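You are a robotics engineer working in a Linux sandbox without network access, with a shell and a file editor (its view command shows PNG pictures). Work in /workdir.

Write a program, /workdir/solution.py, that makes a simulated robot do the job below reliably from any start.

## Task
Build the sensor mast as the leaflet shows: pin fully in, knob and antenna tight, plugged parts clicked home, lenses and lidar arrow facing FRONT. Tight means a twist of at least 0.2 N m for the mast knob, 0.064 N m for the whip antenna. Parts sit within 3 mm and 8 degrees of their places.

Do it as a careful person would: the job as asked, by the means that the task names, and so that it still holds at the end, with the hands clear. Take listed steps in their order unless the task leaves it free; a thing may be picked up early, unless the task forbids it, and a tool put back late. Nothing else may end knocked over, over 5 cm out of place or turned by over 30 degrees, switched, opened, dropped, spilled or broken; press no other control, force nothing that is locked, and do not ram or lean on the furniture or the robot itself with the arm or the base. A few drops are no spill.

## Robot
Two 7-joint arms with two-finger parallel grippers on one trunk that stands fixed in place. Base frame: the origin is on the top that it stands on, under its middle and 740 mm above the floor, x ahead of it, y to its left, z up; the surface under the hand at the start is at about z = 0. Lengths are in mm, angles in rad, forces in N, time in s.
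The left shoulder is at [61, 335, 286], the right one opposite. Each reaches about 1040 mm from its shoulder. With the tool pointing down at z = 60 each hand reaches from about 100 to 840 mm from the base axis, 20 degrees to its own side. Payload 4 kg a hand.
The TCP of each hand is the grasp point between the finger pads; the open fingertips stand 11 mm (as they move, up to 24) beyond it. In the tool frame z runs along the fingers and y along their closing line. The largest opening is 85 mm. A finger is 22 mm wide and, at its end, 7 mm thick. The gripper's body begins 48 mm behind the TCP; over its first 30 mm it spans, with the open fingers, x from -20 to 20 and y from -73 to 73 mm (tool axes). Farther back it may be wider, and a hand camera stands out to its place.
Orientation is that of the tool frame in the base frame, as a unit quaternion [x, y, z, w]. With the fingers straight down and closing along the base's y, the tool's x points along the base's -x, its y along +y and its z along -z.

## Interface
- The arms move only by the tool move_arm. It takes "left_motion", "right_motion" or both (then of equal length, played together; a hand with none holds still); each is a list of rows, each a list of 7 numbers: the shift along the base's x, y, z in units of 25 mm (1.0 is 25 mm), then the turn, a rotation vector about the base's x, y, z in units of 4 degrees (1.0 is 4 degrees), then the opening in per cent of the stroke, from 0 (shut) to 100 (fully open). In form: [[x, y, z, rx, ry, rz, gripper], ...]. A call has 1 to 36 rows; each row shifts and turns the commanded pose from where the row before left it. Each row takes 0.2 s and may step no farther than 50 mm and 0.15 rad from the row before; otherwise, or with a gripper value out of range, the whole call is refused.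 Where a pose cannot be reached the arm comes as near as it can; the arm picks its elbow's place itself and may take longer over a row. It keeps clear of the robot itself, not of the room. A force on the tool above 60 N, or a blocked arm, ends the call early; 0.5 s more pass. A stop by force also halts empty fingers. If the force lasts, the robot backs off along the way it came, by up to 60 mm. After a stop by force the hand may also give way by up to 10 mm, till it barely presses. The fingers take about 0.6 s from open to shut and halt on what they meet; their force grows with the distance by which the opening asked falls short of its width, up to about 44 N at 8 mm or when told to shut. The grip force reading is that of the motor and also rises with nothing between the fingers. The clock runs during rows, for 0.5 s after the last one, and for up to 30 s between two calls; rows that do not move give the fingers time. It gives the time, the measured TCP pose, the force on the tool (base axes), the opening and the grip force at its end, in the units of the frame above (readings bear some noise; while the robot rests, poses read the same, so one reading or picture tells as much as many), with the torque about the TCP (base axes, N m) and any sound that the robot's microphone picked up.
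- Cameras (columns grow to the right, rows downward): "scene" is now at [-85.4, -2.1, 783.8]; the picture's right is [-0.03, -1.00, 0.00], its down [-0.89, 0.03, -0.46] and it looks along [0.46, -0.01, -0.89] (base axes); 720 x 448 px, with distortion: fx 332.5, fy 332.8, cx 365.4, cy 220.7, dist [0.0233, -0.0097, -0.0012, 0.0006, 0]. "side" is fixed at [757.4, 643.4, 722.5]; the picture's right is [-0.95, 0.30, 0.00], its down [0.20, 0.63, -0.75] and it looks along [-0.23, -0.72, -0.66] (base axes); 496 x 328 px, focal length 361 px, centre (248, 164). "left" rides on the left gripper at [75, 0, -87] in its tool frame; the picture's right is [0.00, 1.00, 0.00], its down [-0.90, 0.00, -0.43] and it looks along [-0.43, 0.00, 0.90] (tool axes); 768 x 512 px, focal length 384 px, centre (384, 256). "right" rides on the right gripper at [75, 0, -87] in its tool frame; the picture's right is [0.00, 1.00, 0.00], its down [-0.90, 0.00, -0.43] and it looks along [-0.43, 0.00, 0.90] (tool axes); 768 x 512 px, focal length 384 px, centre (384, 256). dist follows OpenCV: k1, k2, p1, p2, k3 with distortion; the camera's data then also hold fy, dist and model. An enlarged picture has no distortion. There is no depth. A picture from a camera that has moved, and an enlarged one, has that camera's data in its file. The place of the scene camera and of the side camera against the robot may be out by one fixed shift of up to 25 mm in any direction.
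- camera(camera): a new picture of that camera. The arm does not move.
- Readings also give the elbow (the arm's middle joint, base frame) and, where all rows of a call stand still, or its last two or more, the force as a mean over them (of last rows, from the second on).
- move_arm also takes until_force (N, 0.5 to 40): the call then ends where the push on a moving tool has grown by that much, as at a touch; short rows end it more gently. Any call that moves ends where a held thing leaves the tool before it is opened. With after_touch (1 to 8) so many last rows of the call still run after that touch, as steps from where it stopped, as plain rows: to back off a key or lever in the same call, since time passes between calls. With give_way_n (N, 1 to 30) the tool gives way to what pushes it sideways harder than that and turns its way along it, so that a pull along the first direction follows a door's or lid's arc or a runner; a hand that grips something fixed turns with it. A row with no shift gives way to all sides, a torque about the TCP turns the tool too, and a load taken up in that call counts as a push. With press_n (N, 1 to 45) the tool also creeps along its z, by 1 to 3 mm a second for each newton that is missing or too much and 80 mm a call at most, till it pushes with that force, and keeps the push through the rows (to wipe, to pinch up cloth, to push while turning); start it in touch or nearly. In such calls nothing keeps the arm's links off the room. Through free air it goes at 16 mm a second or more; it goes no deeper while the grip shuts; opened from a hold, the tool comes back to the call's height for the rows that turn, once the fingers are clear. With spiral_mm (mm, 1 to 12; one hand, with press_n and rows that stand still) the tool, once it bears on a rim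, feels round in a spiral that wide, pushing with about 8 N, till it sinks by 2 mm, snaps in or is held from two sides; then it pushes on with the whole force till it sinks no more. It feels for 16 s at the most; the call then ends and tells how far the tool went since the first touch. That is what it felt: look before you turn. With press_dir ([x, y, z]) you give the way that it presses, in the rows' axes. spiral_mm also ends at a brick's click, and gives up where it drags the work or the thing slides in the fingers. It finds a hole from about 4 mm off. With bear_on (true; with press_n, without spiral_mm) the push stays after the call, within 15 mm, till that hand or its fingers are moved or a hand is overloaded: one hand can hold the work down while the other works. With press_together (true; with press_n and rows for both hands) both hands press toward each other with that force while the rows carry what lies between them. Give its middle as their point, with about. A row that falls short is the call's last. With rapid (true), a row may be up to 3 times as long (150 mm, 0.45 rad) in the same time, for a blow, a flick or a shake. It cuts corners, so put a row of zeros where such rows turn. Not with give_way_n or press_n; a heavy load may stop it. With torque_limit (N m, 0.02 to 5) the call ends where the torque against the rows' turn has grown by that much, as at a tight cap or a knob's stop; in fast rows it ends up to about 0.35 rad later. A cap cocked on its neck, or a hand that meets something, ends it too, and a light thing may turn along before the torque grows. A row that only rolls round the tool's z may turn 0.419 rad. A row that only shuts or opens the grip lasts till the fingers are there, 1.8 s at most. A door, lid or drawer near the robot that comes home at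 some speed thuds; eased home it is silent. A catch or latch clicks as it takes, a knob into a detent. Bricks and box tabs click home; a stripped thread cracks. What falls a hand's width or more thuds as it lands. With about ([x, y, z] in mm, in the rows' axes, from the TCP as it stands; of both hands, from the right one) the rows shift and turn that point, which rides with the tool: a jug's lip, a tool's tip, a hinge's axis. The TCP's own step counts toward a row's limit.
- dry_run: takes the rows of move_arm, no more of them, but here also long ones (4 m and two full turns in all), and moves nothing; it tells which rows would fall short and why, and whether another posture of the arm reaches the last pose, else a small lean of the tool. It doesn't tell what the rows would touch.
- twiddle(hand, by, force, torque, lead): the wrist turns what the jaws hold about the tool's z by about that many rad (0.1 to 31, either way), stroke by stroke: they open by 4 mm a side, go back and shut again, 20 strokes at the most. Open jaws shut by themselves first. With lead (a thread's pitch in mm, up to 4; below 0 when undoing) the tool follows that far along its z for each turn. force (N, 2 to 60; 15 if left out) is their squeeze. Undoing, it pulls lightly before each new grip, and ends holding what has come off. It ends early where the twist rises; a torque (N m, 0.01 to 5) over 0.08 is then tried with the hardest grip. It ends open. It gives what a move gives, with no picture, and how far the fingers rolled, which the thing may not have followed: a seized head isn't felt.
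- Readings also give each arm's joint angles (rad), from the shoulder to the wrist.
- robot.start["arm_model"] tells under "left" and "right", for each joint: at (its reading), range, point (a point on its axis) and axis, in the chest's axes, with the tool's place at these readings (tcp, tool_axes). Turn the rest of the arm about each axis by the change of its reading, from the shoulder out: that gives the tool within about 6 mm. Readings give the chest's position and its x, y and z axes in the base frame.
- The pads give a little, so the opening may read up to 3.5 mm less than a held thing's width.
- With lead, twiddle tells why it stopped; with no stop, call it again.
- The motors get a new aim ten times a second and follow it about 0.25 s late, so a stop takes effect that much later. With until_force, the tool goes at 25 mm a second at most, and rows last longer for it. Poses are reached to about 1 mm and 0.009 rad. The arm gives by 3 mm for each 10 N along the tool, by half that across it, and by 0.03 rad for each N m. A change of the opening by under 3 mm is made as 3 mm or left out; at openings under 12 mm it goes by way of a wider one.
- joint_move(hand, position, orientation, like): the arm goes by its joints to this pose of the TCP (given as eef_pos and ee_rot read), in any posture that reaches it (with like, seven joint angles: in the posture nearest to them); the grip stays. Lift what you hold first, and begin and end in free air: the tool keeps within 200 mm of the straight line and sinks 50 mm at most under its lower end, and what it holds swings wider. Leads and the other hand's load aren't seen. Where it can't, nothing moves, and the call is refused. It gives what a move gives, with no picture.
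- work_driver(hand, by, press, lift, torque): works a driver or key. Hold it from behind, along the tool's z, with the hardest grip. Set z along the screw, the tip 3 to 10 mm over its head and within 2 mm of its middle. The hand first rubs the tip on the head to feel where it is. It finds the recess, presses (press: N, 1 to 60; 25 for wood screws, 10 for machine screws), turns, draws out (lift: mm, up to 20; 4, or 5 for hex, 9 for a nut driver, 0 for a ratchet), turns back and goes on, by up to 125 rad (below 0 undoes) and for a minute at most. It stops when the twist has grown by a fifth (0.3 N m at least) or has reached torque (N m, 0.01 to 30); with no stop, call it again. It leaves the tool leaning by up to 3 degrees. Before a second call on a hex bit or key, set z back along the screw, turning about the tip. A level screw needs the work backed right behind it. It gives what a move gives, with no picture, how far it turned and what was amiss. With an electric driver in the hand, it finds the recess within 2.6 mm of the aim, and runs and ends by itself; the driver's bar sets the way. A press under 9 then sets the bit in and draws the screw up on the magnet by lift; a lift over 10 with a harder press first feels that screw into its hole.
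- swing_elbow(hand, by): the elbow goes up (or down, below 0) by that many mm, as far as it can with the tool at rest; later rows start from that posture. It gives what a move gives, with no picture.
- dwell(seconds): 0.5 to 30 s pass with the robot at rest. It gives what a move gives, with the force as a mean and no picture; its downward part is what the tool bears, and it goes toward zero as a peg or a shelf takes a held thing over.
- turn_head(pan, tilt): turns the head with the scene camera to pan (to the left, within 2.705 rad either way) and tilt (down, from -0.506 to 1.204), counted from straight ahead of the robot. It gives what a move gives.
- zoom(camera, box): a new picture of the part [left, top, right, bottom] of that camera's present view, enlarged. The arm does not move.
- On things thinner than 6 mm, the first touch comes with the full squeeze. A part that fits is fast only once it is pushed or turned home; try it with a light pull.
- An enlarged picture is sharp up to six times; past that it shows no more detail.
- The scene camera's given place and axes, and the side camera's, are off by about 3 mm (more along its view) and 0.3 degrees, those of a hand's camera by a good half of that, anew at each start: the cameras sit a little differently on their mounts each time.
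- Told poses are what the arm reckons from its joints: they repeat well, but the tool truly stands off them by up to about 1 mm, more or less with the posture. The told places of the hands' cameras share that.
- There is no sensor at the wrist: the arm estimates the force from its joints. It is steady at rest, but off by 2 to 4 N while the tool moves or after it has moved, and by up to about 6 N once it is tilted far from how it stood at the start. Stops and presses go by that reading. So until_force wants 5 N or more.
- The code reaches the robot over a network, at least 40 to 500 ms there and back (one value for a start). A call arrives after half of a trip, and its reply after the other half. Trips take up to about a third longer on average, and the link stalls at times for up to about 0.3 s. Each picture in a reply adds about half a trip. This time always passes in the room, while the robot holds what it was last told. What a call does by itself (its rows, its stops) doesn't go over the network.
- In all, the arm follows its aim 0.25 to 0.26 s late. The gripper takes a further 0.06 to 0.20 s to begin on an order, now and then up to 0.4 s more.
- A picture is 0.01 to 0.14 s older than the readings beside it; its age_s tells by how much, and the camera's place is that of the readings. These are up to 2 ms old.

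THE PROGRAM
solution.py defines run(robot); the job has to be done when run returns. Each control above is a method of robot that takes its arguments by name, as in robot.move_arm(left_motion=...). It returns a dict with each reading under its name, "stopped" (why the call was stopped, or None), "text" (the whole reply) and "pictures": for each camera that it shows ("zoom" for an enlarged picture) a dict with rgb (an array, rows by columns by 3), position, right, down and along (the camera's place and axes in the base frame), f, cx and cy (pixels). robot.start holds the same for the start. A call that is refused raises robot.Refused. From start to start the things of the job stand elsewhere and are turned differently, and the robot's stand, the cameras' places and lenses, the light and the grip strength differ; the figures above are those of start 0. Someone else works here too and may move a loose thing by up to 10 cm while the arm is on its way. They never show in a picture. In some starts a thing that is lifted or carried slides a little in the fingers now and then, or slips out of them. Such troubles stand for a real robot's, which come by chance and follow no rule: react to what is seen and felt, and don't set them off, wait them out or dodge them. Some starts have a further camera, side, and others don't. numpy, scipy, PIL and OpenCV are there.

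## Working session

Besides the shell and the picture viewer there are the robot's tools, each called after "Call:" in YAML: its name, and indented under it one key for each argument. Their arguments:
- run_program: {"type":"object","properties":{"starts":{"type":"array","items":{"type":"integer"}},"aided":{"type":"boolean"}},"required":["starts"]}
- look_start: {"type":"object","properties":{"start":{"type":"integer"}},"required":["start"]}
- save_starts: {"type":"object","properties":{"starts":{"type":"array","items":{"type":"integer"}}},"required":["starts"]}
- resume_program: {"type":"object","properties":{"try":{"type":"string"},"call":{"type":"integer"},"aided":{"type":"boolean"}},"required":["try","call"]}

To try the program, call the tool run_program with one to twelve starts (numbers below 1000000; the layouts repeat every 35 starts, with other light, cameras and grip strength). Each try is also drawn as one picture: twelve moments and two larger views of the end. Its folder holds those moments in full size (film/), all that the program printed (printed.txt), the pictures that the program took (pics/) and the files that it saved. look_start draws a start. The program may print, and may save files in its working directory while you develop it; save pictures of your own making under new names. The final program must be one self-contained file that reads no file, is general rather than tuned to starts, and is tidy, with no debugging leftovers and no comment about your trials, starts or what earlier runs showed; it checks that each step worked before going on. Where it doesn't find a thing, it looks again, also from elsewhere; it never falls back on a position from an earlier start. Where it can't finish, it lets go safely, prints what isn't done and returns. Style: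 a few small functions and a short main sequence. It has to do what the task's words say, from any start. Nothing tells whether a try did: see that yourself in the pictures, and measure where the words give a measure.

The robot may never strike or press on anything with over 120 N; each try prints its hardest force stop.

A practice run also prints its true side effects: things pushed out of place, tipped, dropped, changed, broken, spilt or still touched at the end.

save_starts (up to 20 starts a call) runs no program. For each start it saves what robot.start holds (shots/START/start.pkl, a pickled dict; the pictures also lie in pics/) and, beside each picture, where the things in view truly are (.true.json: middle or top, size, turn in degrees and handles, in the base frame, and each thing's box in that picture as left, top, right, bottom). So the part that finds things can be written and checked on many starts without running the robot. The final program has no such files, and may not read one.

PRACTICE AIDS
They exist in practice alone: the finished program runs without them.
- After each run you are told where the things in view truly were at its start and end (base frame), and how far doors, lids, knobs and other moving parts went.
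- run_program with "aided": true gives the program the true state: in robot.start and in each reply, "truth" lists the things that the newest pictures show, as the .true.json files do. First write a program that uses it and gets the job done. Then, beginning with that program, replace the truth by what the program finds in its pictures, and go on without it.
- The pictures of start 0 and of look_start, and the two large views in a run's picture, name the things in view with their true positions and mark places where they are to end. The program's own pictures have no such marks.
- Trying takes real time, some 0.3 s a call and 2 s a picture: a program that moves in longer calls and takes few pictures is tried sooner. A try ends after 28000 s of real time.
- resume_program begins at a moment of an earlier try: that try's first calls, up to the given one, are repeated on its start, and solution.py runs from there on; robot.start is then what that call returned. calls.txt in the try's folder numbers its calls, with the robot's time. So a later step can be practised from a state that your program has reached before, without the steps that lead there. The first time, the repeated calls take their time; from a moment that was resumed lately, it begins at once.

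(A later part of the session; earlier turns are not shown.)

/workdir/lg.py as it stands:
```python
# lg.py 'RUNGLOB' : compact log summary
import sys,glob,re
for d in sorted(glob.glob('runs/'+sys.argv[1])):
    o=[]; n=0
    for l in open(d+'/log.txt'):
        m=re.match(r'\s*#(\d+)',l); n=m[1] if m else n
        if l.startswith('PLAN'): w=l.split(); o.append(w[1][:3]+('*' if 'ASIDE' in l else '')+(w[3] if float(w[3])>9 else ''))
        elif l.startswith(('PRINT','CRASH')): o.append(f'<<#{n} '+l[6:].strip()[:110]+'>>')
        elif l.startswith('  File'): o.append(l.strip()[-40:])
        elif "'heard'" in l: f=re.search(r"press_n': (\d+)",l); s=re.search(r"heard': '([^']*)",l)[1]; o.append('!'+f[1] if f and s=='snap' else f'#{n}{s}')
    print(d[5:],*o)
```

Call:
run_program:
  starts: [0,3,5,6,7,8,9,10,12,14]
  aided: true

```text
start 0: the program ran to its end; ended at 1229 s after 439 calls; force stops 0; side effects: none; picture: runs/018_start0/film.png
truly, at the start (base frame, mm): square mast middle [595.0, -235.0, 66.0], turned 90.0 degrees; lock pin middle [591.0, 20.0, 28.0], turned 90.0 degrees; sensor deck middle [417.0, -338.0, 30.0], turned 90.0 degrees; mast lidar middle [430.0, 44.0, 36.0], turned 172.0 degrees; mast knob middle [530.0, -235.0, 23.0], turned 90.0 degrees; whip antenna middle [505.0, 190.0, 47.0], turned 90.0 degrees; mast camera middle [626.0, -447.0, 26.0], turned 37.0 degrees; mast camera middle [427.0, 300.0, 20.0], turned 12.0 degrees; head lamp middle [639.0, -376.0, 22.0], turned -129.0 degrees; head lamp middle [595.0, 274.0, 14.0], turned 79.0 degrees; position receiver middle [557.0, 133.0, 24.0], turned 74.0 degrees; status beacon middle [629.0, 159.0, 22.0], turned 144.0 degrees; mast foot middle [495.0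, -100.0, 36.0], turned 90.0 degrees; mast kit board middle [500.0, -100.0, 15.0], turned 90.0 degrees; mast leaflet middle [194.0, -12.0, 133.0], turned 100.0 degrees; duster middle [356.0, -589.0, 17.0], its own corners [[328.0, -622.0, 1.0], [293.0, -499.0, 4.0], [322.0, -499.0, 1.0], [461.0, -633.0, 2.0]], 33% lying open
truly, at the end (base frame, mm): square mast middle [495.0, -100.0, 81.0], turned 90.0 degrees; lock pin middle [503.0, -100.0, 42.0], turned 90.0 degrees; sensor deck middle [481.0, -100.0, 111.0], turned 90.0 degrees; mast lidar middle [448.0, -101.0, 131.0], turned 90.0 degrees; mast knob middle [495.0, -100.0, 138.0], turned 96.0 degrees; whip antenna middle [440.0, -12.0, 153.0], turned 43.0 degrees; mast camera middle [529.0, -182.0, 127.0], turned 91.0 degrees; mast camera middle [528.0, -18.0, 127.0], turned 90.0 degrees; head lamp middle [526.0, -60.0, 124.0], turned 90.0 degrees; head lamp middle [526.0, -140.0, 124.0], turned 90.0 degrees; position receiver middle [453.0, -174.0, 119.0], turned 0.0 degrees; status beacon middle [465.0, -48.0, 130.0], turned 29.0 degrees; duster middle [356.0, -589.0, 17.0], its own corners [[328.0, -622.0, 1.0], [293.0, -499.0, 4.0], [322.0, -499.0, 1.0], [461.0, -633.0, 2.0]], 33% lying open

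start 3: the program ran to its end; ended at 959 s after 384 calls; force stops 0; side effects: none; picture: runs/018_start3/film.png
truly, at the start (base frame, mm): square mast middle [695.0, -335.0, 66.0], turned 90.0 degrees; lock pin middle [690.0, -80.0, 28.0], turned 90.0 degrees; sensor deck middle [517.0, -438.0, 30.0], turned 90.0 degrees; mast lidar middle [529.0, -60.0, 36.0], turned 46.0 degrees; mast knob middle [630.0, -335.0, 23.0], turned 90.0 degrees; whip antenna middle [605.0, 90.0, 47.0], turned 90.0 degrees; mast camera middle [745.0, -521.0, 32.0], turned -62.0 degrees; mast camera middle [451.0, 123.0, 32.0], turned 6.0 degrees; head lamp middle [681.0, -607.0, 11.0], turned -78.0 degrees; head lamp middle [734.0, 53.0, 22.0], turned 49.0 degrees; position receiver middle [610.0, 200.0, 13.0], turned -110.0 degrees; status beacon middle [508.0, 58.0, 22.0], turned -95.0 degrees; mast leaflet middle [297.0, -236.0, 133.0], turned 91.0 degrees; mast foot middle [595.0, -200.0, 36.0], turned 90.0 degrees; mast kit board middle [600.0, -200.0, 15.0], turned 90.0 degrees; duster middle [456.0, -689.0, 17.0], its own corners [[428.0, -722.0, 1.0], [393.0, -599.0, 4.0], [422.0, -599.0, 1.0], [561.0, -733.0, 2.0]], 33% lying open
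truly, at the end (base frame, mm): square mast middle [595.0, -200.0, 81.0], turned 89.0 degrees; lock pin middle [603.0, -200.0, 42.0], turned 88.0 degrees; sensor deck middle [581.0, -200.0, 111.0], turned 89.0 degrees; mast lidar middle [548.0, -199.0, 131.0], turned 89.0 degrees; mast knob middle [595.0, -200.0, 138.0], turned 96.0 degrees; whip antenna middle [542.0, -111.0, 153.0], turned 103.0 degrees; mast camera middle [627.0, -282.0, 127.0], turned 89.0 degrees; mast camera middle [630.0, -118.0, 127.0], turned 90.0 degrees; head lamp middle [627.0, -160.0, 124.0], turned 90.0 degrees; head lamp middle [626.0, -240.0, 124.0], turned 89.0 degrees; position receiver middle [552.0, -273.0, 119.0], turned -91.0 degrees; status beacon middle [566.0, -147.0, 130.0], turned 67.0 degrees; duster middle [456.0, -689.0, 17.0], its own corners [[428.0, -722.0, 1.0], [393.0, -599.0, 4.0], [422.0, -599.0, 1.0], [561.0, -733.0, 2.0]], 33% lying open

start 5: the program ran to its end; ended at 1226 s after 460 calls; force stops 0; side effects: none; picture: runs/018_start5/film.png
truly, at the start (base frame, mm): square mast middle [658.0, -28.0, 66.0], turned 135.0 degrees; lock pin middle [474.0, 149.0, 28.0], turned 135.0 degrees; sensor deck middle [605.0, -227.0, 30.0], turned 135.0 degrees; mast lidar middle [284.0, 63.0, 38.0], turned 65.0 degrees; mast knob middle [590.0, -77.0, 23.0], turned -84.0 degrees; whip antenna middle [293.0, 209.0, 47.0], turned 135.0 degrees; mast camera middle [738.0, -163.0, 32.0], turned 14.0 degrees; mast camera middle [321.0, 249.0, 32.0], turned 84.0 degrees; head lamp middle [849.0, -215.0, 11.0], turned -13.0 degrees; head lamp middle [435.0, 219.0, 22.0], turned -33.0 degrees; position receiver middle [131.0, 168.0, 14.0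], turned -21.0 degrees; status beacon middle [352.0, 200.0, 22.0], turned -126.0 degrees; mast leaflet middle [321.0, -246.0, 133.0], turned 133.0 degrees; mast foot middle [491.0, -4.0, 36.0], turned 135.0 degrees; mast kit board middle [495.0, 0.0, 15.0], turned 135.0 degrees
truly, at the end (base frame, mm): square mast middle [491.0, -4.0, 81.0], turned 135.0 degrees; lock pin middle [497.0, 2.0, 42.0], turned 134.0 degrees; sensor deck middle [482.0, -14.0, 111.0], turned 135.0 degrees; mast lidar middle [458.0, -37.0, 131.0], turned 135.0 degrees; mast knob middle [491.0, -4.0, 138.0], turned -85.0 degrees; whip antenna middle [391.0, 21.0, 153.0], turned 124.0 degrees; mast camera middle [458.0, 78.0, 127.0], turned 135.0 degrees; mast camera middle [573.0, -39.0, 127.0], turned 134.0 degrees; head lamp middle [486.0, 47.0, 124.0], turned 135.0 degrees; head lamp middle [542.0, -10.0, 124.0], turned 134.0 degrees; position receiver middle [514.0, -86.0, 119.0], turned -45.0 degrees; status beacon middle [434.0, 12.0, 130.0], turned 54.0 degrees

start 6: the program ran to its end; ended at 1608 s after 623 calls; force stops 0; side effects: none; picture: runs/018_start6/film.png
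truly, at the start (base frame, mm): square mast middle [635.0, 295.0, 66.0], turned 180.0 degrees; lock pin middle [380.0, 291.0, 28.0], turned 180.0 degrees; sensor deck middle [738.0, 117.0, 30.0], turned -180.0 degrees; mast lidar middle [367.0, 131.0, 36.0], turned 155.0 degrees; mast knob middle [650.0, 246.0, 23.0], turned -15.0 degrees; whip antenna middle [210.0, 205.0, 47.0], turned -180.0 degrees; mast camera middle [779.0, 265.0, 32.0], turned -170.0 degrees; mast camera middle [273.0, 199.0, 32.0], turned 177.0 degrees; head lamp middle [747.0, 328.0, 22.0], turned 84.0 degrees; head lamp middle [173.0, 56.0, 22.0], turned -21.0 degrees; position receiver middle [294.0, 261.0, 24.0], turned -21.0 degrees; status beacon middle [107.0, 154.0, 11.0], turned -175.0 degrees; mast leaflet middle [421.0, -89.0, 133.0], turned -178.0 degrees; mast foot middle [500.0, 195.0, 36.0], turned 180.0 degrees; mast kit board middle [500.0, 200.0, 15.0], turned 180.0 degrees
truly, at the end (base frame, mm): square mast middle [493.0, 163.0, 81.0], turned -152.0 degrees; lock pin middle [489.0, 170.0, 42.0], turned -153.0 degrees; sensor deck middle [499.0, 150.0, 111.0], turned -152.0 degrees; mast lidar middle [514.0, 121.0, 131.0], turned -152.0 degrees; mast knob middle [493.0, 163.0, 138.0], turned 5.0 degrees; whip antenna middle [440.0, 74.0, 153.0], turned 179.0 degrees; mast camera middle [550.0, 230.0, 127.0], turned -152.0 degrees; mast camera middle [405.0, 154.0, 127.0], turned -152.0 degrees; head lamp middle [443.0, 172.0, 124.0], turned -151.0 degrees; head lamp middle [514.0, 209.0, 124.0], turned -152.0 degrees; position receiver middle [578.0, 160.0, 119.0], turned -62.0 degrees; status beacon middle [461.0, 112.0, 130.0], turned 94.0 degrees

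start 7: the program ran to its end; ended at 1196 s after 474 calls; force stops 0; side effects: none; picture: runs/018_start7/film.png
truly, at the start (base frame, mm): square mast middle [645.0, -285.0, 66.0], turned 90.0 degrees; lock pin middle [641.0, -30.0, 28.0], turned 90.0 degrees; sensor deck middle [467.0, -388.0, 30.0], turned 90.0 degrees; mast lidar middle [465.0, 25.0, 38.0], turned 90.0 degrees; mast knob middle [580.0, -285.0, 23.0], turned 90.0 degrees; whip antenna middle [555.0, 140.0, 47.0], turned 90.0 degrees; mast camera middle [662.0, -425.0, 32.0], turned 162.0 degrees; mast camera middle [642.0, 253.0, 18.0], turned -161.0 degrees; head lamp middle [666.0, -523.0, 15.0], turned -103.0 degrees; head lamp middle [569.0, 195.0, 22.0], turned 15.0 degrees; position receiver middle [499.0, 161.0, 24.0], turned 14.0 degrees; status beacon middle [719.0, 183.0, 18.0], turned -35.0 degrees; mast leaflet middle [254.0, -252.0, 133.0], turned 97.0 degrees; mast foot middle [545.0, -150.0, 36.0], turned 90.0 degrees; mast kit board middle [550.0, -150.0, 15.0], turned 90.0 degrees
truly, at the end (base frame, mm): square mast middle [545.0, -150.0, 81.0], turned 90.0 degrees; lock pin middle [553.0, -150.0, 42.0], turned 88.0 degrees; sensor deck middle [531.0, -150.0, 111.0], turned 89.0 degrees; mast lidar middle [498.0, -149.0, 131.0], turned 89.0 degrees; mast knob middle [545.0, -150.0, 138.0], turned 79.0 degrees; whip antenna middle [492.0, -61.0, 153.0], turned 59.0 degrees; mast camera middle [578.0, -232.0, 127.0], turned 89.0 degrees; mast camera middle [579.0, -68.0, 127.0], turned 88.0 degrees; head lamp middle [577.0, -110.0, 124.0], turned 89.0 degrees; head lamp middle [576.0, -190.0, 124.0], turned 89.0 degrees; position receiver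 middle [502.0, -223.0, 119.0], turned -90.0 degrees; status beacon middle [516.0, -97.0, 130.0], turned -2.0 degrees; duster middle [406.0, -639.0, 17.0], its own corners [[378.0, -672.0, 1.0], [343.0, -549.0, 4.0], [372.0, -549.0, 1.0], [511.0, -683.0, 2.0]], 33% lying open

start 8: the program ran to its end; ended at 1805 s after 639 calls; force stops 0; side effects: none; picture: runs/018_start8/film.png
truly, at the start (base frame, mm): square mast middle [635.0, 295.0, 66.0], turned -180.0 degrees; lock pin middle [380.0, 291.0, 28.0], turned -180.0 degrees; sensor deck middle [738.0, 117.0, 30.0], turned -180.0 degrees; mast lidar middle [325.0, 115.0, 38.0], turned -180.0 degrees; mast knob middle [635.0, 230.0, 23.0], turned -180.0 degrees; whip antenna middle [210.0, 205.0, 47.0], turned -180.0 degrees; mast camera middle [754.0, 354.0, 32.0], turned 65.0 degrees; mast camera middle [107.0, 153.0, 21.0], turned 135.0 degrees; head lamp middle [860.0, 389.0, 18.0], turned 75.0 degrees; head lamp middle [334.0, 376.0, 15.0], turned 76.0 degrees; position receiver middle [201.0, 77.0, 24.0], turned -5.0 degrees; status beacon middle [168.0, 193.0, 22.0], turned 141.0 degrees; mast leaflet middle [427.0, -92.0, 133.0], turned 177.0 degrees; mast foot middle [500.0, 195.0, 36.0], turned -180.0 degrees; mast kit board middle [500.0, 200.0, 15.0], turned -180.0 degrees
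truly, at the end (base frame, mm): square mast middle [500.0, 195.0, 81.0], turned -180.0 degrees; lock pin middle [500.0, 203.0, 42.0], turned 179.0 degrees; sensor deck middle [500.0, 181.0, 111.0], turned 179.0 degrees; mast lidar middle [499.0, 147.0, 131.0], turned 179.0 degrees; mast knob middle [500.0, 195.0, 138.0], turned 155.0 degrees; whip antenna middle [411.0, 142.0, 153.0], turned 169.0 degrees; mast camera middle [418.0, 229.0, 127.0], turned 179.0 degrees; mast camera middle [582.0, 227.0, 127.0], turned 179.0 degrees; head lamp middle [460.0, 227.0, 124.0], turned 180.0 degrees; head lamp middle [540.0, 226.0, 124.0], turned -179.0 degrees; position receiver middle [573.0, 152.0, 119.0], turned -1.0 degrees; status beacon middle [447.0, 165.0, 130.0], turned 111.0 degrees

start 9: the program ran to its end; ended at 1134 s after 426 calls; force stops 0; side effects: none; picture: runs/018_start9/film.png
truly, at the start (base frame, mm): square mast middle [658.0, -28.0, 66.0], turned 135.0 degrees; lock pin middle [474.0, 149.0, 28.0], turned 135.0 degrees; sensor deck middle [605.0, -215.0, 30.0], turned 135.0 degrees; mast lidar middle [317.0, 56.0, 38.0], turned 135.0 degrees; mast knob middle [602.0, -59.0, 23.0], turned -158.0 degrees; whip antenna middle [293.0, 209.0, 47.0], turned 135.0 degrees; mast camera middle [857.0, -193.0, 21.0], turned 123.0 degrees; mast camera middle [298.0, 357.0, 21.0], turned -78.0 degrees; head lamp middle [781.0, -63.0, 22.0], turned 21.0 degrees; head lamp middle [410.0, 135.0, 22.0], turned -42.0 degrees; position receiver middle [173.0, 156.0, 24.0], turned -94.0 degrees; status beacon middle [350.0, 166.0, 22.0], turned -136.0 degrees; mast leaflet middle [274.0, -221.0, 133.0], turned 147.0 degrees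; mast foot middle [491.0, -4.0, 36.0], turned 135.0 degrees; mast kit board middle [495.0, 0.0, 15.0], turned 135.0 degrees
truly, at the end (base frame, mm): square mast middle [492.0, -4.0, 81.0], turned 135.0 degrees; lock pin middle [497.0, 2.0, 42.0], turned 135.0 degrees; sensor deck middle [482.0, -13.0, 111.0], turned 135.0 degrees; mast lidar middle [459.0, -37.0, 131.0], turned 135.0 degrees; mast knob middle [492.0, -4.0, 138.0], turned 106.0 degrees; whip antenna middle [391.0, 20.0, 153.0], turned 103.0 degrees; mast camera middle [457.0, 78.0, 127.0], turned 136.0 degrees; mast camera middle [574.0, -38.0, 127.0], turned 135.0 degrees; head lamp middle [542.0, -9.0, 124.0], turned 135.0 degrees; head lamp middle [486.0, 47.0, 124.0], turned 136.0 degrees; position receiver middle [515.0, -85.0, 119.0], turned -135.0 degrees; status beacon middle [434.0, 12.0, 130.0], turned 84.0 degrees

start 10: the program ran to its end; ended at 1489 s after 575 calls; force stops 0; side effects: none; picture: runs/018_start10/film.png
truly, at the start (base frame, mm): square mast middle [635.0, 295.0, 66.0], turned -180.0 degrees; lock pin middle [380.0, 290.0, 28.0], turned -180.0 degrees; sensor deck middle [784.0, 156.0, 29.0], turned -80.0 degrees; mast lidar middle [366.0, 129.0, 35.0], turned 103.0 degrees; mast knob middle [644.0, 244.0, 23.0], turned -167.0 degrees; whip antenna middle [210.0, 205.0, 47.0], turned -180.0 degrees; mast camera middle [895.0, 339.0, 15.0], turned 70.0 degrees; mast camera middle [297.0, 330.0, 32.0], turned 32.0 degrees; head lamp middle [785.0, 316.0, 22.0], turned -103.0 degrees; head lamp middle [229.0, 253.0, 22.0], turned 75.0 degrees; position receiver middle [114.0, 152.0, 13.0], turned 100.0 degrees; status beacon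 middle [151.0, 265.0, 22.0], turned 123.0 degrees; mast leaflet middle [558.0, -112.0, 133.0], turned 180.0 degrees; mast foot middle [500.0, 195.0, 36.0], turned -180.0 degrees; mast kit board middle [500.0, 200.0, 15.0], turned -180.0 degrees
truly, at the end (base frame, mm): square mast middle [500.0, 195.0, 81.0], turned 180.0 degrees; lock pin middle [500.0, 203.0, 42.0], turned 180.0 degrees; sensor deck middle [500.0, 181.0, 111.0], turned 180.0 degrees; mast lidar middle [500.0, 148.0, 131.0], turned 179.0 degrees; mast knob middle [500.0, 195.0, 138.0], turned 153.0 degrees; whip antenna middle [412.0, 141.0, 153.0], turned 150.0 degrees; mast camera middle [418.0, 229.0, 127.0], turned 179.0 degrees; mast camera middle [582.0, 228.0, 127.0], turned -179.0 degrees; head lamp middle [540.0, 226.0, 124.0], turned -180.0 degrees; head lamp middle [460.0, 226.0, 124.0], turned 179.0 degrees; position receiver middle [574.0, 152.0, 119.0], turned 90.0 degrees; status beacon middle [448.0, 165.0, 130.0], turned 124.0 degrees

start 12: the program ran to its end; ended at 992 s after 363 calls; force stops 0; side effects: none; picture: runs/018_start12/film.png
truly, at the start (base frame, mm): square mast middle [645.0, -285.0, 66.0], turned 90.0 degrees; lock pin middle [641.0, -30.0, 28.0], turned 90.0 degrees; sensor deck middle [467.0, -388.0, 30.0], turned 90.0 degrees; mast lidar middle [465.0, 25.0, 38.0], turned 90.0 degrees; mast knob middle [592.0, -294.0, 23.0], turned -72.0 degrees; whip antenna middle [555.0, 140.0, 47.0], turned 90.0 degrees; mast camera middle [694.0, -431.0, 32.0], turned 10.0 degrees; mast camera middle [621.0, 247.0, 21.0], turned -147.0 degrees; head lamp middle [635.0, -540.0, 11.0], turned 80.0 degrees; head lamp middle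 [536.0, 86.0, 22.0], turned 175.0 degrees; position receiver middle [482.0, 223.0, 14.0], turned -140.0 degrees; status beacon middle [591.0, 118.0, 22.0], turned -160.0 degrees; mast leaflet middle [268.0, -213.0, 133.0], turned 90.0 degrees; duster middle [406.0, -639.0, 17.0], its own corners [[378.0, -672.0, 1.0], [343.0, -549.0, 4.0], [372.0, -549.0, 1.0], [511.0, -683.0, 2.0]], 33% lying open; mast foot middle [545.0, -150.0, 36.0], turned 90.0 degrees; mast kit board middle [550.0, -150.0, 15.0], turned 90.0 degrees
truly, at the end (base frame, mm): square mast middle [545.0, -150.0, 81.0], turned 89.0 degrees; lock pin middle [553.0, -150.0, 42.0], turned 88.0 degrees; sensor deck middle [531.0, -149.0, 111.0], turned 89.0 degrees; mast lidar middle [497.0, -149.0, 131.0], turned 89.0 degrees; mast knob middle [545.0, -150.0, 138.0], turned -70.0 degrees; whip antenna middle [492.0, -61.0, 153.0], turned 76.0 degrees; mast camera middle [579.0, -68.0, 127.0], turned 90.0 degrees; mast camera middle [577.0, -232.0, 127.0], turned 89.0 degrees; head lamp middle [576.0, -190.0, 124.0], turned 89.0 degrees; head lamp middle [577.0, -110.0, 124.0], turned 90.0 degrees; position receiver middle [502.0, -223.0, 119.0], turned 90.0 degrees; status beacon middle [516.0, -97.0, 130.0], turned 22.0 degrees; duster middle [406.0, -639.0, 17.0], its own corners [[378.0, -672.0, 1.0], [343.0, -549.0, 4.0], [372.0, -549.0, 1.0], [511.0, -683.0, 2.0]], 33% lying open

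start 14: the program ran to its end; ended at 1424 s after 417 calls; force stops 0; side effects: none; picture: runs/018_start14/film.png
truly, at the start (base frame, mm): square mast middle [587.0, -28.0, 66.0], turned 135.0 degrees; lock pin middle [403.0, 149.0, 28.0], turned 135.0 degrees; sensor deck middle [534.0, -227.0, 30.0], turned 135.0 degrees; mast lidar middle [280.0, 46.0, 35.0], turned -106.0 degrees; mast knob middle [531.0, -84.0, 23.0], turned 86.0 degrees; whip antenna middle [223.0, 209.0, 47.0], turned 135.0 degrees; mast camera middle [756.0, -116.0, 32.0], turned 35.0 degrees; mast camera middle [105.0, 114.0, 32.0], turned -98.0 degrees; head lamp middle [671.0, -241.0, 22.0], turned 44.0 degrees; head lamp middle [347.0, 121.0, 22.0], turned -123.0 degrees; position receiver middle [156.0, 194.0, 24.0], turned 10.0 degrees; status beacon middle [318.0, 256.0, 22.0], turned -70.0 degrees; mast leaflet middle [271.0, -247.0, 133.0], turned 137.0 degrees; mast foot middle [421.0, -4.0, 36.0], turned 135.0 degrees; mast kit board middle [424.0, 0.0, 15.0], turned 135.0 degrees; duster middle [669.0, -448.0, 17.0], its own corners [[671.0, -491.0, 1.0], [560.0, -429.0, 4.0], [581.0, -409.0, 1.0], [774.0, -404.0, 2.0]], 33% lying open
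truly, at the end (base frame, mm): square mast middle [403.0, 5.0, 81.0], turned 135.0 degrees; lock pin middle [409.0, 11.0, 42.0], turned 134.0 degrees; sensor deck middle [393.0, -5.0, 111.0], turned 135.0 degrees; mast lidar middle [251.0, -35.0, 35.0], turned 40.0 degrees; mast knob middle [403.0, 5.0, 138.0], turned -65.0 degrees; whip antenna middle [302.0, 28.0, 153.0], turned 106.0 degrees; mast camera middle [742.0, -118.0, 26.0], turned 32.0 degrees; mast camera middle [113.0, 133.0, 34.0], turned -97.0 degrees; head lamp middle [635.0, -250.0, 24.0], turned -143.0 degrees; head lamp middle [334.0, 134.0, 22.0], turned -122.0 degrees; position receiver middle [93.0, 267.0, 13.0], turned 52.0 degrees; status beacon middle [303.0, 270.0, 22.0], turned 120.0 degrees
```

```bash
cd /workdir && python3 lg.py '018_*' | head -200
```

```text
018_start0 mas pin dec kno ant lid bea !27 rec !27 lam !27 lam* lam !20 cam* cam !27 cam* cam !27 <<#437 The sensor mast is built.>>
018_start10 mas pin <<#59 pin: it slipped out of the fingers>> pin dec kno ant lid <<#180 lidar: it slipped out of the fingers>> lid bea*11.1 bea* bea !20 rec !33 lam !12 lam !12 cam* <<#415 camera: it does not sit in the fingers as it should>> cam* cam*22.6 <<#468 camera: it slipped out of the fingers>> cam* cam !33 cam !20 <<#573 The sensor mast is built.>>
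018_start12 mas pin dec kno ant lid bea !20 rec !27 lam !20 lam* lam !20 cam !20 cam !27 <<#362 The sensor mast is built.>>
018_start14 mas pin dec <<#86 deck: the foot is not where it was>> dec kno*9.9 kno* <<#167 knob: it no longer lies where it was>> kno* kno ant lid <<#266 lidar: no free way for the left arm>> lid <<#305 lidar: no free way for the left arm>> lidinf <<#334 lidar: there is no room to grip it>> lidinf <<#360 lidar: there is no room to grip it>> lidinf <<#386 lidar: there is no room to grip it>> lidinf <<#412 lidar: there is no room to grip it>> <<#412 Not finished: gave up on the lidar. Still loose: ['beacon', 'receiver', 'lamp', 'lamp', 'camera', 'camera', 'l>>
018_start3 mas pin dec kno ant lid bea !20 rec !20 lam !20 lam* lam !20 cam !27 cam !39 <<#382 The sensor mast is built.>>
018_start5 mas pin dec <<#75 deck: it no longer lies where it was>> dec kno* kno ant lid bea* bea !20 rec !20 lam* lam !12 lam*14.3 lam* lam !20 cam !33 cam !20 <<#458 The sensor mast is built.>>
018_start6 mas pin dec kno ant lid <<#155 lidar: no free way for the right arm>> lid <<#181 lidar: no free way for the left arm>> lid bea <<#238 beacon: no free way for the left arm>> bea !20 rec !33 lam* lam* lam* lam !20 lam* lam !20 cam* <<#470 camera: it no longer lies where it was>> cam* #497thud <<#497 camera: it slipped out of the fingers>> cam !20 cam* cam* cam !33 <<#621 The sensor mast is built.>>
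018_start7 mas <<#35 mast: it slipped out of the fingers>> mas pin dec #127thud <<#127 deck: it slipped out of the fingers>> dec kno ant lid bea !27 rec !20 lam !27 lam* lam !27 cam !33 cam !33 <<#472 The sensor mast is built.>>
018_start8 mas pin dec kno ant lid bea* bea !20 rec !33 lam*14.9 lam* lam*13.4 lam*9.3 lam*14.3 <<#353 lamp: no free way for the right arm>> lam*11.9 lam* lam !20 lam*13.1 lam*12.8 <<#473 lamp: the fingers did not close on it as planned>> lam*10.7 lam !20 cam !27 cam !33 <<#637 The sensor mast is built.>>
018_start9 mas pin dec kno* kno ant lid bea !27 rec !27 lam* lam !20 lam !20 cam !27 cam !20 <<#424 The sensor mast is built.>>
```

```bash
cd /workdir && wc -l src/*.py && cat src/j_job.py
```

```text
   87 src/a_geom.py
  133 src/b_shape.py
  157 src/c_kit.py
   68 src/d_chain.py
  138 src/e_fit.py
  161 src/f_sight.py
  259 src/g_hand.py
  184 src/h_bench.py
  167 src/i_plan.py
  301 src/j_job.py
 1655 total
# ------------------------------------------------------------------ handling the parts

def look_at(hand, shape, at, screens):
    return hand.look(screens, place(at @ shift(shape.middle)), 2 * shape.radius + 36)


def pick(bench, part, move):
    """Takes the part, after a last look at it."""
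    hand, shape = move.hand, part.kind.shape
    hand.grip(move.width + PLAY)
    bench.go(hand, move.approach)
    view = look_at(hand, shape, part.at, bench.things(part))
    at, matches = fit(shape, part.at, [view], 2, (1.5, 1.5, 0.1, 0.005, 0.005, 0.02))
    if view.sees(carry(part.at, shape.rough.skin)).mean() < 0.5:
        at = part.at
    elif matches.mean() < 0.75 * GOOD_MATCH:
        raise Trouble("it no longer lies where it was")
    part.at = at @ move.twin
    hand.glide_to(part.at @ move.grip @ shift(-35 * Z))
    hand.glide_to(part.at @ move.grip, 5, until_force=14)
    if length(gap(hand.tool, part.at @ move.grip)[:3]) > 3:
        raise Trouble("the fingers met something on their way to it")
    hand.grip(0)
    if abs(hand.width + 0.5 - move.width) > 3:
        raise Trouble("the fingers did not close on it as planned")
    off = place(inverse(hand.tool) @ part.at @ move.grip) * [1, 0, 1]
    hand.load, hand.held = part, shift(off) @ inverse(move.grip)
    if hand.glide(LIFT * Z, 5, until_force=20)["stopped"]:
        let_go(hand)
        raise Trouble("it does not come free")


def sight_load(hand, screens):
    """Finds how the load sits between the pads. One picture tells little about its distance from the
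    camera, so that is left as it was, unless the load has plainly sagged or swung."""
    shape, tool = hand.load.kind.shape, hand.tool
    view = look_at(hand, shape, hand.load_at, screens)
    sight, fall = tool @ turn(Y, [-36, np.arctan2(-tool[2, 0], -tool[2, 2]) / DEG])
    at, matches = fit(shape, hand.load_at, [view], 1.5, (2, 0.5, 0.1, 0.005, 0.01, 0.02), sight[:3, :3])
    swings = tool @ shift(10 * Z) @ turn(Y, [0, -6, 6, -13, 13]) @ shift(-10 * Z) @ hand.held
    slid, match = best_fit(shape, product(shift(np.outer(np.arange(0, 25, 4), fall[:3, 2])), swings), [view],
                           reach=1.5, doubt=(0.1, 0.5, 2, 0.01, 0.06, 0.03), axes=fall[:3, :3])
    if max(match, matches.mean()) < GOOD_MATCH:
        raise Trouble("it does not sit in the fingers as it should")
    plainly = match > 1.15 * matches.mean() or length(gap(hand.load_at, at)[:3]) > 2 and match > matches.mean()
    hand.held = inverse(tool) @ (slid if plainly else at)


def let_go(hand):
    if hand.load:
        hand.load.at, hand.load = hand.load_at, None
    if not hand.opening:
        hand.grip(hand.width + PLAY)
    hand.withdraw(-BACK_OFF * hand.tool[:3, 2], 14)


def set_down(hand, target):
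    """Lowers the load until it touches, however low it hangs, and lets go."""
    if not hand.glide_to(shift(12 * Z) @ target @ inverse(hand.held), 3, until_force=9)["stopped"]:
        hand.glide(-20 * Z, 1.5, until_force=7)
    let_go(hand)


def put_back(bench, hand):
    """Sets a load that may have slid down on bare board, or else where it was taken."""
    part, held = hand.load, hand.held
    poses, hold = np.vstack([part.at[None], free_rests(bench, part)]), (inverse(held)[None], np.r_[hand.width], np.r_[0])
    rests = Station(bench, part, poses, hold, (LIFT + SAG) * Z)
    swing = length(gap(hand.load_at, poses)[:, 3:5])
    costs = rests.costs[hand][:, 0] + swing + 5 * (np.arange(len(poses)) == 0)
    hand.glide(SAG * Z, 5, until_force=15)
    hand.held = inverse(hand.tool) @ shift(-SAG * Z) @ hand.load_at
    for best in np.argsort(costs)[:min(6, np.isfinite(costs).sum())]:
        with contextlib.suppress(NoWay):
            bench.go(hand, rests.arrival(hand, best, 0))
            hand.held = held
            return set_down(hand, poses[best])
    hand.glide(-hand.tool[2, 3] * Z, 3, until_force=7)
    let_go(hand)


def clear_hands(bench):
    """Sets down what a hand still holds, and draws it back into free air."""
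    for hand in bench.hands * 3:
        with contextlib.suppress(Trouble):
            if hand.load:
                put_back(bench, hand)
            elif hand.room(bench.obstacles(), hand.angles[None]) < 6:
                let_go(hand)


# ------------------------------------------------------------------ fitting the parts

def peek(bench, hand, host):
    """Shifts the hand aside until its camera sees the host past the load."""
    offsets = grid(*[np.arange(-160, 161, 40)] * 2).reshape(-1, 3)
    view, points = hand.look([(hand.load.kind.shape, hand.load_at)]), carry(host.at, host.kind.shape.rough.skin)
    seen = np.array([view.sees(points - offset).mean() for offset in offsets])
    angles, reached = hand.chain.solve(shift(offsets) @ hand.tool, np.tile(hand.angles, (len(offsets), 1)))
    free = reached & (hand.room(bench.obstacles(), angles) > 10)
    hand.glide(offsets[np.argmax(free * seen - length(offsets) / 400)], 15)


def sight_host(bench, hand, host):
    """Finds the foot or the deck anew, as this hand's camera sees it."""
    view = hand.look(bench.things(host) + ([(hand.load.kind.shape, hand.load_at)] if hand.load else []))
    at, matches = fit(host.kind.shape, host.at, [view], 2.5, (1.5, 1.5, 0.7, 0.003, 0.003, 0.02))
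    if matches.mean() < GOOD_MATCH:
        raise Trouble(f"the {host.kind.name} is not where it was")
    bench.move(host, at)


def line_up(bench, hand, host, seat):
    """Brings the load to just outside its seat."""
    hover = hand.aim
    if hand.load.kind.shape is DECK:
        peek(bench, hand, host)
    sight_host(bench, hand, host)
    if hand.aim is not hover:
        hand.glide_to(hover, 15)
    sight_load(hand, bench.things())
    kind, tool = hand.load.kind, host.at @ seat @ inverse(hand.held)
    askew = kind.pitch and length(carry(hand.held, np.outer([0, 25], Z))[:, :2]).max() > 2
    if askew or clearance(bench.obstacles(), carry(tool, gripper_points(round(hand.width))[0])).min() < -1:
        raise Trouble("it has slid too far in the fingers")
    hand.glide_to(host.at @ seat @ shift((kind.depth + 5) * Z) @ inverse(hand.held), 6)


def press(hand, way, force, **options):
    return hand.glide(0 * Z, rest=9, press_n=force, press_dir=unit(way).tolist(), **options)


def enter(bench, hand, host, seat):
    """Feeds the load into its seat, and tells how far it still stands out. Where it is blocked at the
    mouth, it draws back, looks again and feels round."""
    kind = hand.load.kind
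    for tries, lift in enumerate((0, 0, 1.5, -1.5) if kind.shape is PIN else (0, 0, 0)):
        line_up(bench, hand, host, shift(lift * Z) @ seat)
        home = host.at @ shift(lift * Z) @ seat
        reply = hand.glide_to(home @ shift(-1.5 * Z) @ inverse(hand.held), 3, until_force=9)
        if reply["stopped"] and tries and kind.shape is not PIN:
            press(hand, -Z, 10, spiral_mm=4)
        short = place(inverse(home) @ hand.load_at)[2]
        if -5.5 < short < (32 if kind.shape is PIN else 3.5):
            return short
        hand.withdraw((kind.depth + HOVER - short) * home[:3, 2], 8)
    raise Trouble("it does not enter its seat")


def click_home(bench, hand, part, forces):
    """Presses harder and harder until the plug clicks, leaning a little inward so that the foot stays down."""
    height, inward = hand.tool[2, 3], place(bench.foot.at) - 900 * Z - place(part.at)
    for force in forces:
        if hand.clicked or hand.tool[2, 3] < height - 10:
            break
        press(hand, inward, force, give_way_n=2)
    part.home = hand.clicked


def screw_on(hand, home):
    """Sets the load on its stud and turns it tight; if it binds too soon, it is undone again."""
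    part, kind, rolled, stop = hand.load, hand.load.kind, 0, None
    hand.glide(-home[:3, 2] * 12, 2, until_force=7)
    hand.load, part.at = None, home
    while not stop and rolled < 2 * kind.run_down + 10:
        reply = hand.twiddle(30, torque=kind.torque, lead=kind.pitch)
        rolled, stop = rolled + reply["fingers rolled"], reply["stopped"]
    if "twist" not in (stop or ""):
        raise Trouble("it does not come tight")
    if rolled < kind.run_down / 2:
        hand.twiddle(-rolled - 4, lead=-kind.pitch)
        raise Trouble("it binds before it is down")


def seat_load(bench, hand, host, seat):
    """Screws or plugs the load in, as far as the grip allows, and tells how far it then stands out."""
    part = hand.load
    if part.kind.pitch:
        line_up(bench, hand, host, seat)
        screw_on(hand, host.at @ seat)
    short = enter(bench, hand, host, seat) if hand.load else 0
    part.at, part.home = host.at @ seat, short < 3.5
    if part.kind.clicks:
        click_home(bench, hand, part, (12, 20))
    elif hand.load and part.kind.shape is not PIN:
        press(hand, -Z, 12)
    return short


def check_seated(bench, hand, part, host, seat):
    """Looks whether the part sits in its seat, in doubt also from other sides."""
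    if part.kind.shape is not DECK:
        with contextlib.suppress(Trouble):
            sight_host(bench, hand, host)
    shape, part.at = part.kind.shape, host.at @ seat
    for again in (False, True):
        views = close_views(bench, part) if again else [look_at(hand, shape, part.at, bench.things(part))]
        at, match = best_fit(shape, part.at @ shift(np.outer([0, 3, 6], Z)), views, reach=1 + again,
                             axes=part.at[:3, :3], doubt=(0.2 + again, 0.2 + again, 3, 0.01, 0.01, 0.03))
        if match > 0.75 * GOOD_MATCH and place(inverse(part.at) @ at)[2] < 4:
            return
    raise Trouble("it is not to be seen in its seat")


def fingertip_push(bench, part):
    """Pushes a fitted part fully home with the shut fingertips; to a level one they swing in from the wrist."""
    swing = np.cross(part.at[:3, 2], Z)
    way_out = np.r_[part.at[:3, 2] * (HOVER + 40 * length(swing)), 0.22 * swing]
    station = Station(bench, part, part.at[None] @ shift(3 * length(swing) * Z), touches(part.kind), way_out)
    move = best_move(part, station, station)
    if move.hand is None:
        raise Trouble("no hand can reach its top")
    hand = move.hand
    bench.shunned.append(part.at @ move.grip)
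    hand.grip(0)
    bench.go(hand, move.arrival)
    if part.kind.clicks:
        sight_host(bench, hand, part.host)
    hand.glide_to(part.at @ shift(9 * Z) @ move.grip, 5, until_force=9)
    hand.glide_to(part.at @ shift(-4 * Z) @ move.grip, 1, until_force=8)
    part.home = place(inverse(part.at) @ hand.tool @ inverse(move.grip))[2] < 4
    if part.kind.clicks:
        click_home(bench, hand, part, (20, 27, 33, 39, 45, 45))
    hand.withdraw(way_out, 8)
    if not part.home:
        raise Trouble("it does not go fully home")


def advance(bench, part, host, seats):
    """Moves a part into one of the seats, or to where it can be gripped better."""
    inspect(bench, part)
    move = plan(bench, part, host.at @ seats)
    if move.hand is None:
        raise Trouble("there is no room to grip it")
    hand, seat = move.hand, inverse(host.at) @ move.target
    bench.shunned += [part.at @ move.twin @ move.grip, move.target @ move.grip]
    pick(bench, part, move)
    bench.go(hand, move.arrival)
    if move.aside:
        sight_load(hand, bench.things())
        return set_down(hand, move.target)
    short = seat_load(bench, hand, host, seat)
    let_go(hand)
    check_seated(bench, hand, part, host, seat @ shift(short * (short > 3.5) * Z))
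    part.host, part.at = host, host.at @ seat


# ------------------------------------------------------------------ the job

def install(bench, name):
    """Fits a loose part of the kind into one of its free seats."""
    part = bench.loose(name)[0]
    bench.parts.append(bench.parts.pop(bench.parts.index(part)))  # after a failure its twin goes first
    host = bench.part(next(host for kind, host, _ in STEPS if kind == name))
    taken = [place(inverse(host.at) @ other.at) for other in bench.parts if other.host is host]
    seats = [seat for kind, _, seat in STEPS if kind == name and all(length(place(seat) - at) > 5 for at in taken)]
    for _ in range(6):
        advance(bench, part, host, np.array(seats))
        if part.host:
            return part
    raise Trouble("no grip leads to its seat")


def persist(bench, what, step, subject, tries):
    """Tries a step several times; after each trouble the hands are cleared and the table is looked over."""
    bench.shunned.clear()
    for again in range(tries):
        try:
            if again:
                survey(bench)
            return step(bench, subject)
        except Trouble as trouble:
            print(f"{what}: {trouble}")
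            clear_hands(bench)
    raise Trouble(f"gave up on the {what}")


def look_round(bench):
    for hand in bench.hands:
        hand.glide((400 - hand.tool[2, 3]) * Z, 40)
        hand.calibrate()
    aim_cameras(bench, find_kit(bench) + survey(bench) + close_views(bench, bench.foot))


def run(robot):
    bench = Bench(robot)
    try:
        look_round(bench)
        for name, _, _ in STEPS:
            part = persist(bench, name, install, name, 6)
            if not part.home:
                persist(bench, f"push on the {name}", fingertip_push, part, 3)
        persist(bench, "last push on the pin", fingertip_push, bench.part("pin"), 3)
        print("The sensor mast is built.")
    except Trouble as trouble:
        print(f"Not finished: {trouble}. Still loose: {[part.kind.name for part in bench.loose()]}")
    for hand in bench.hands:
        with contextlib.suppress(Trouble):
            travel(hand, hand.rest, bench.obstacles() + bench.other(hand).body())
```

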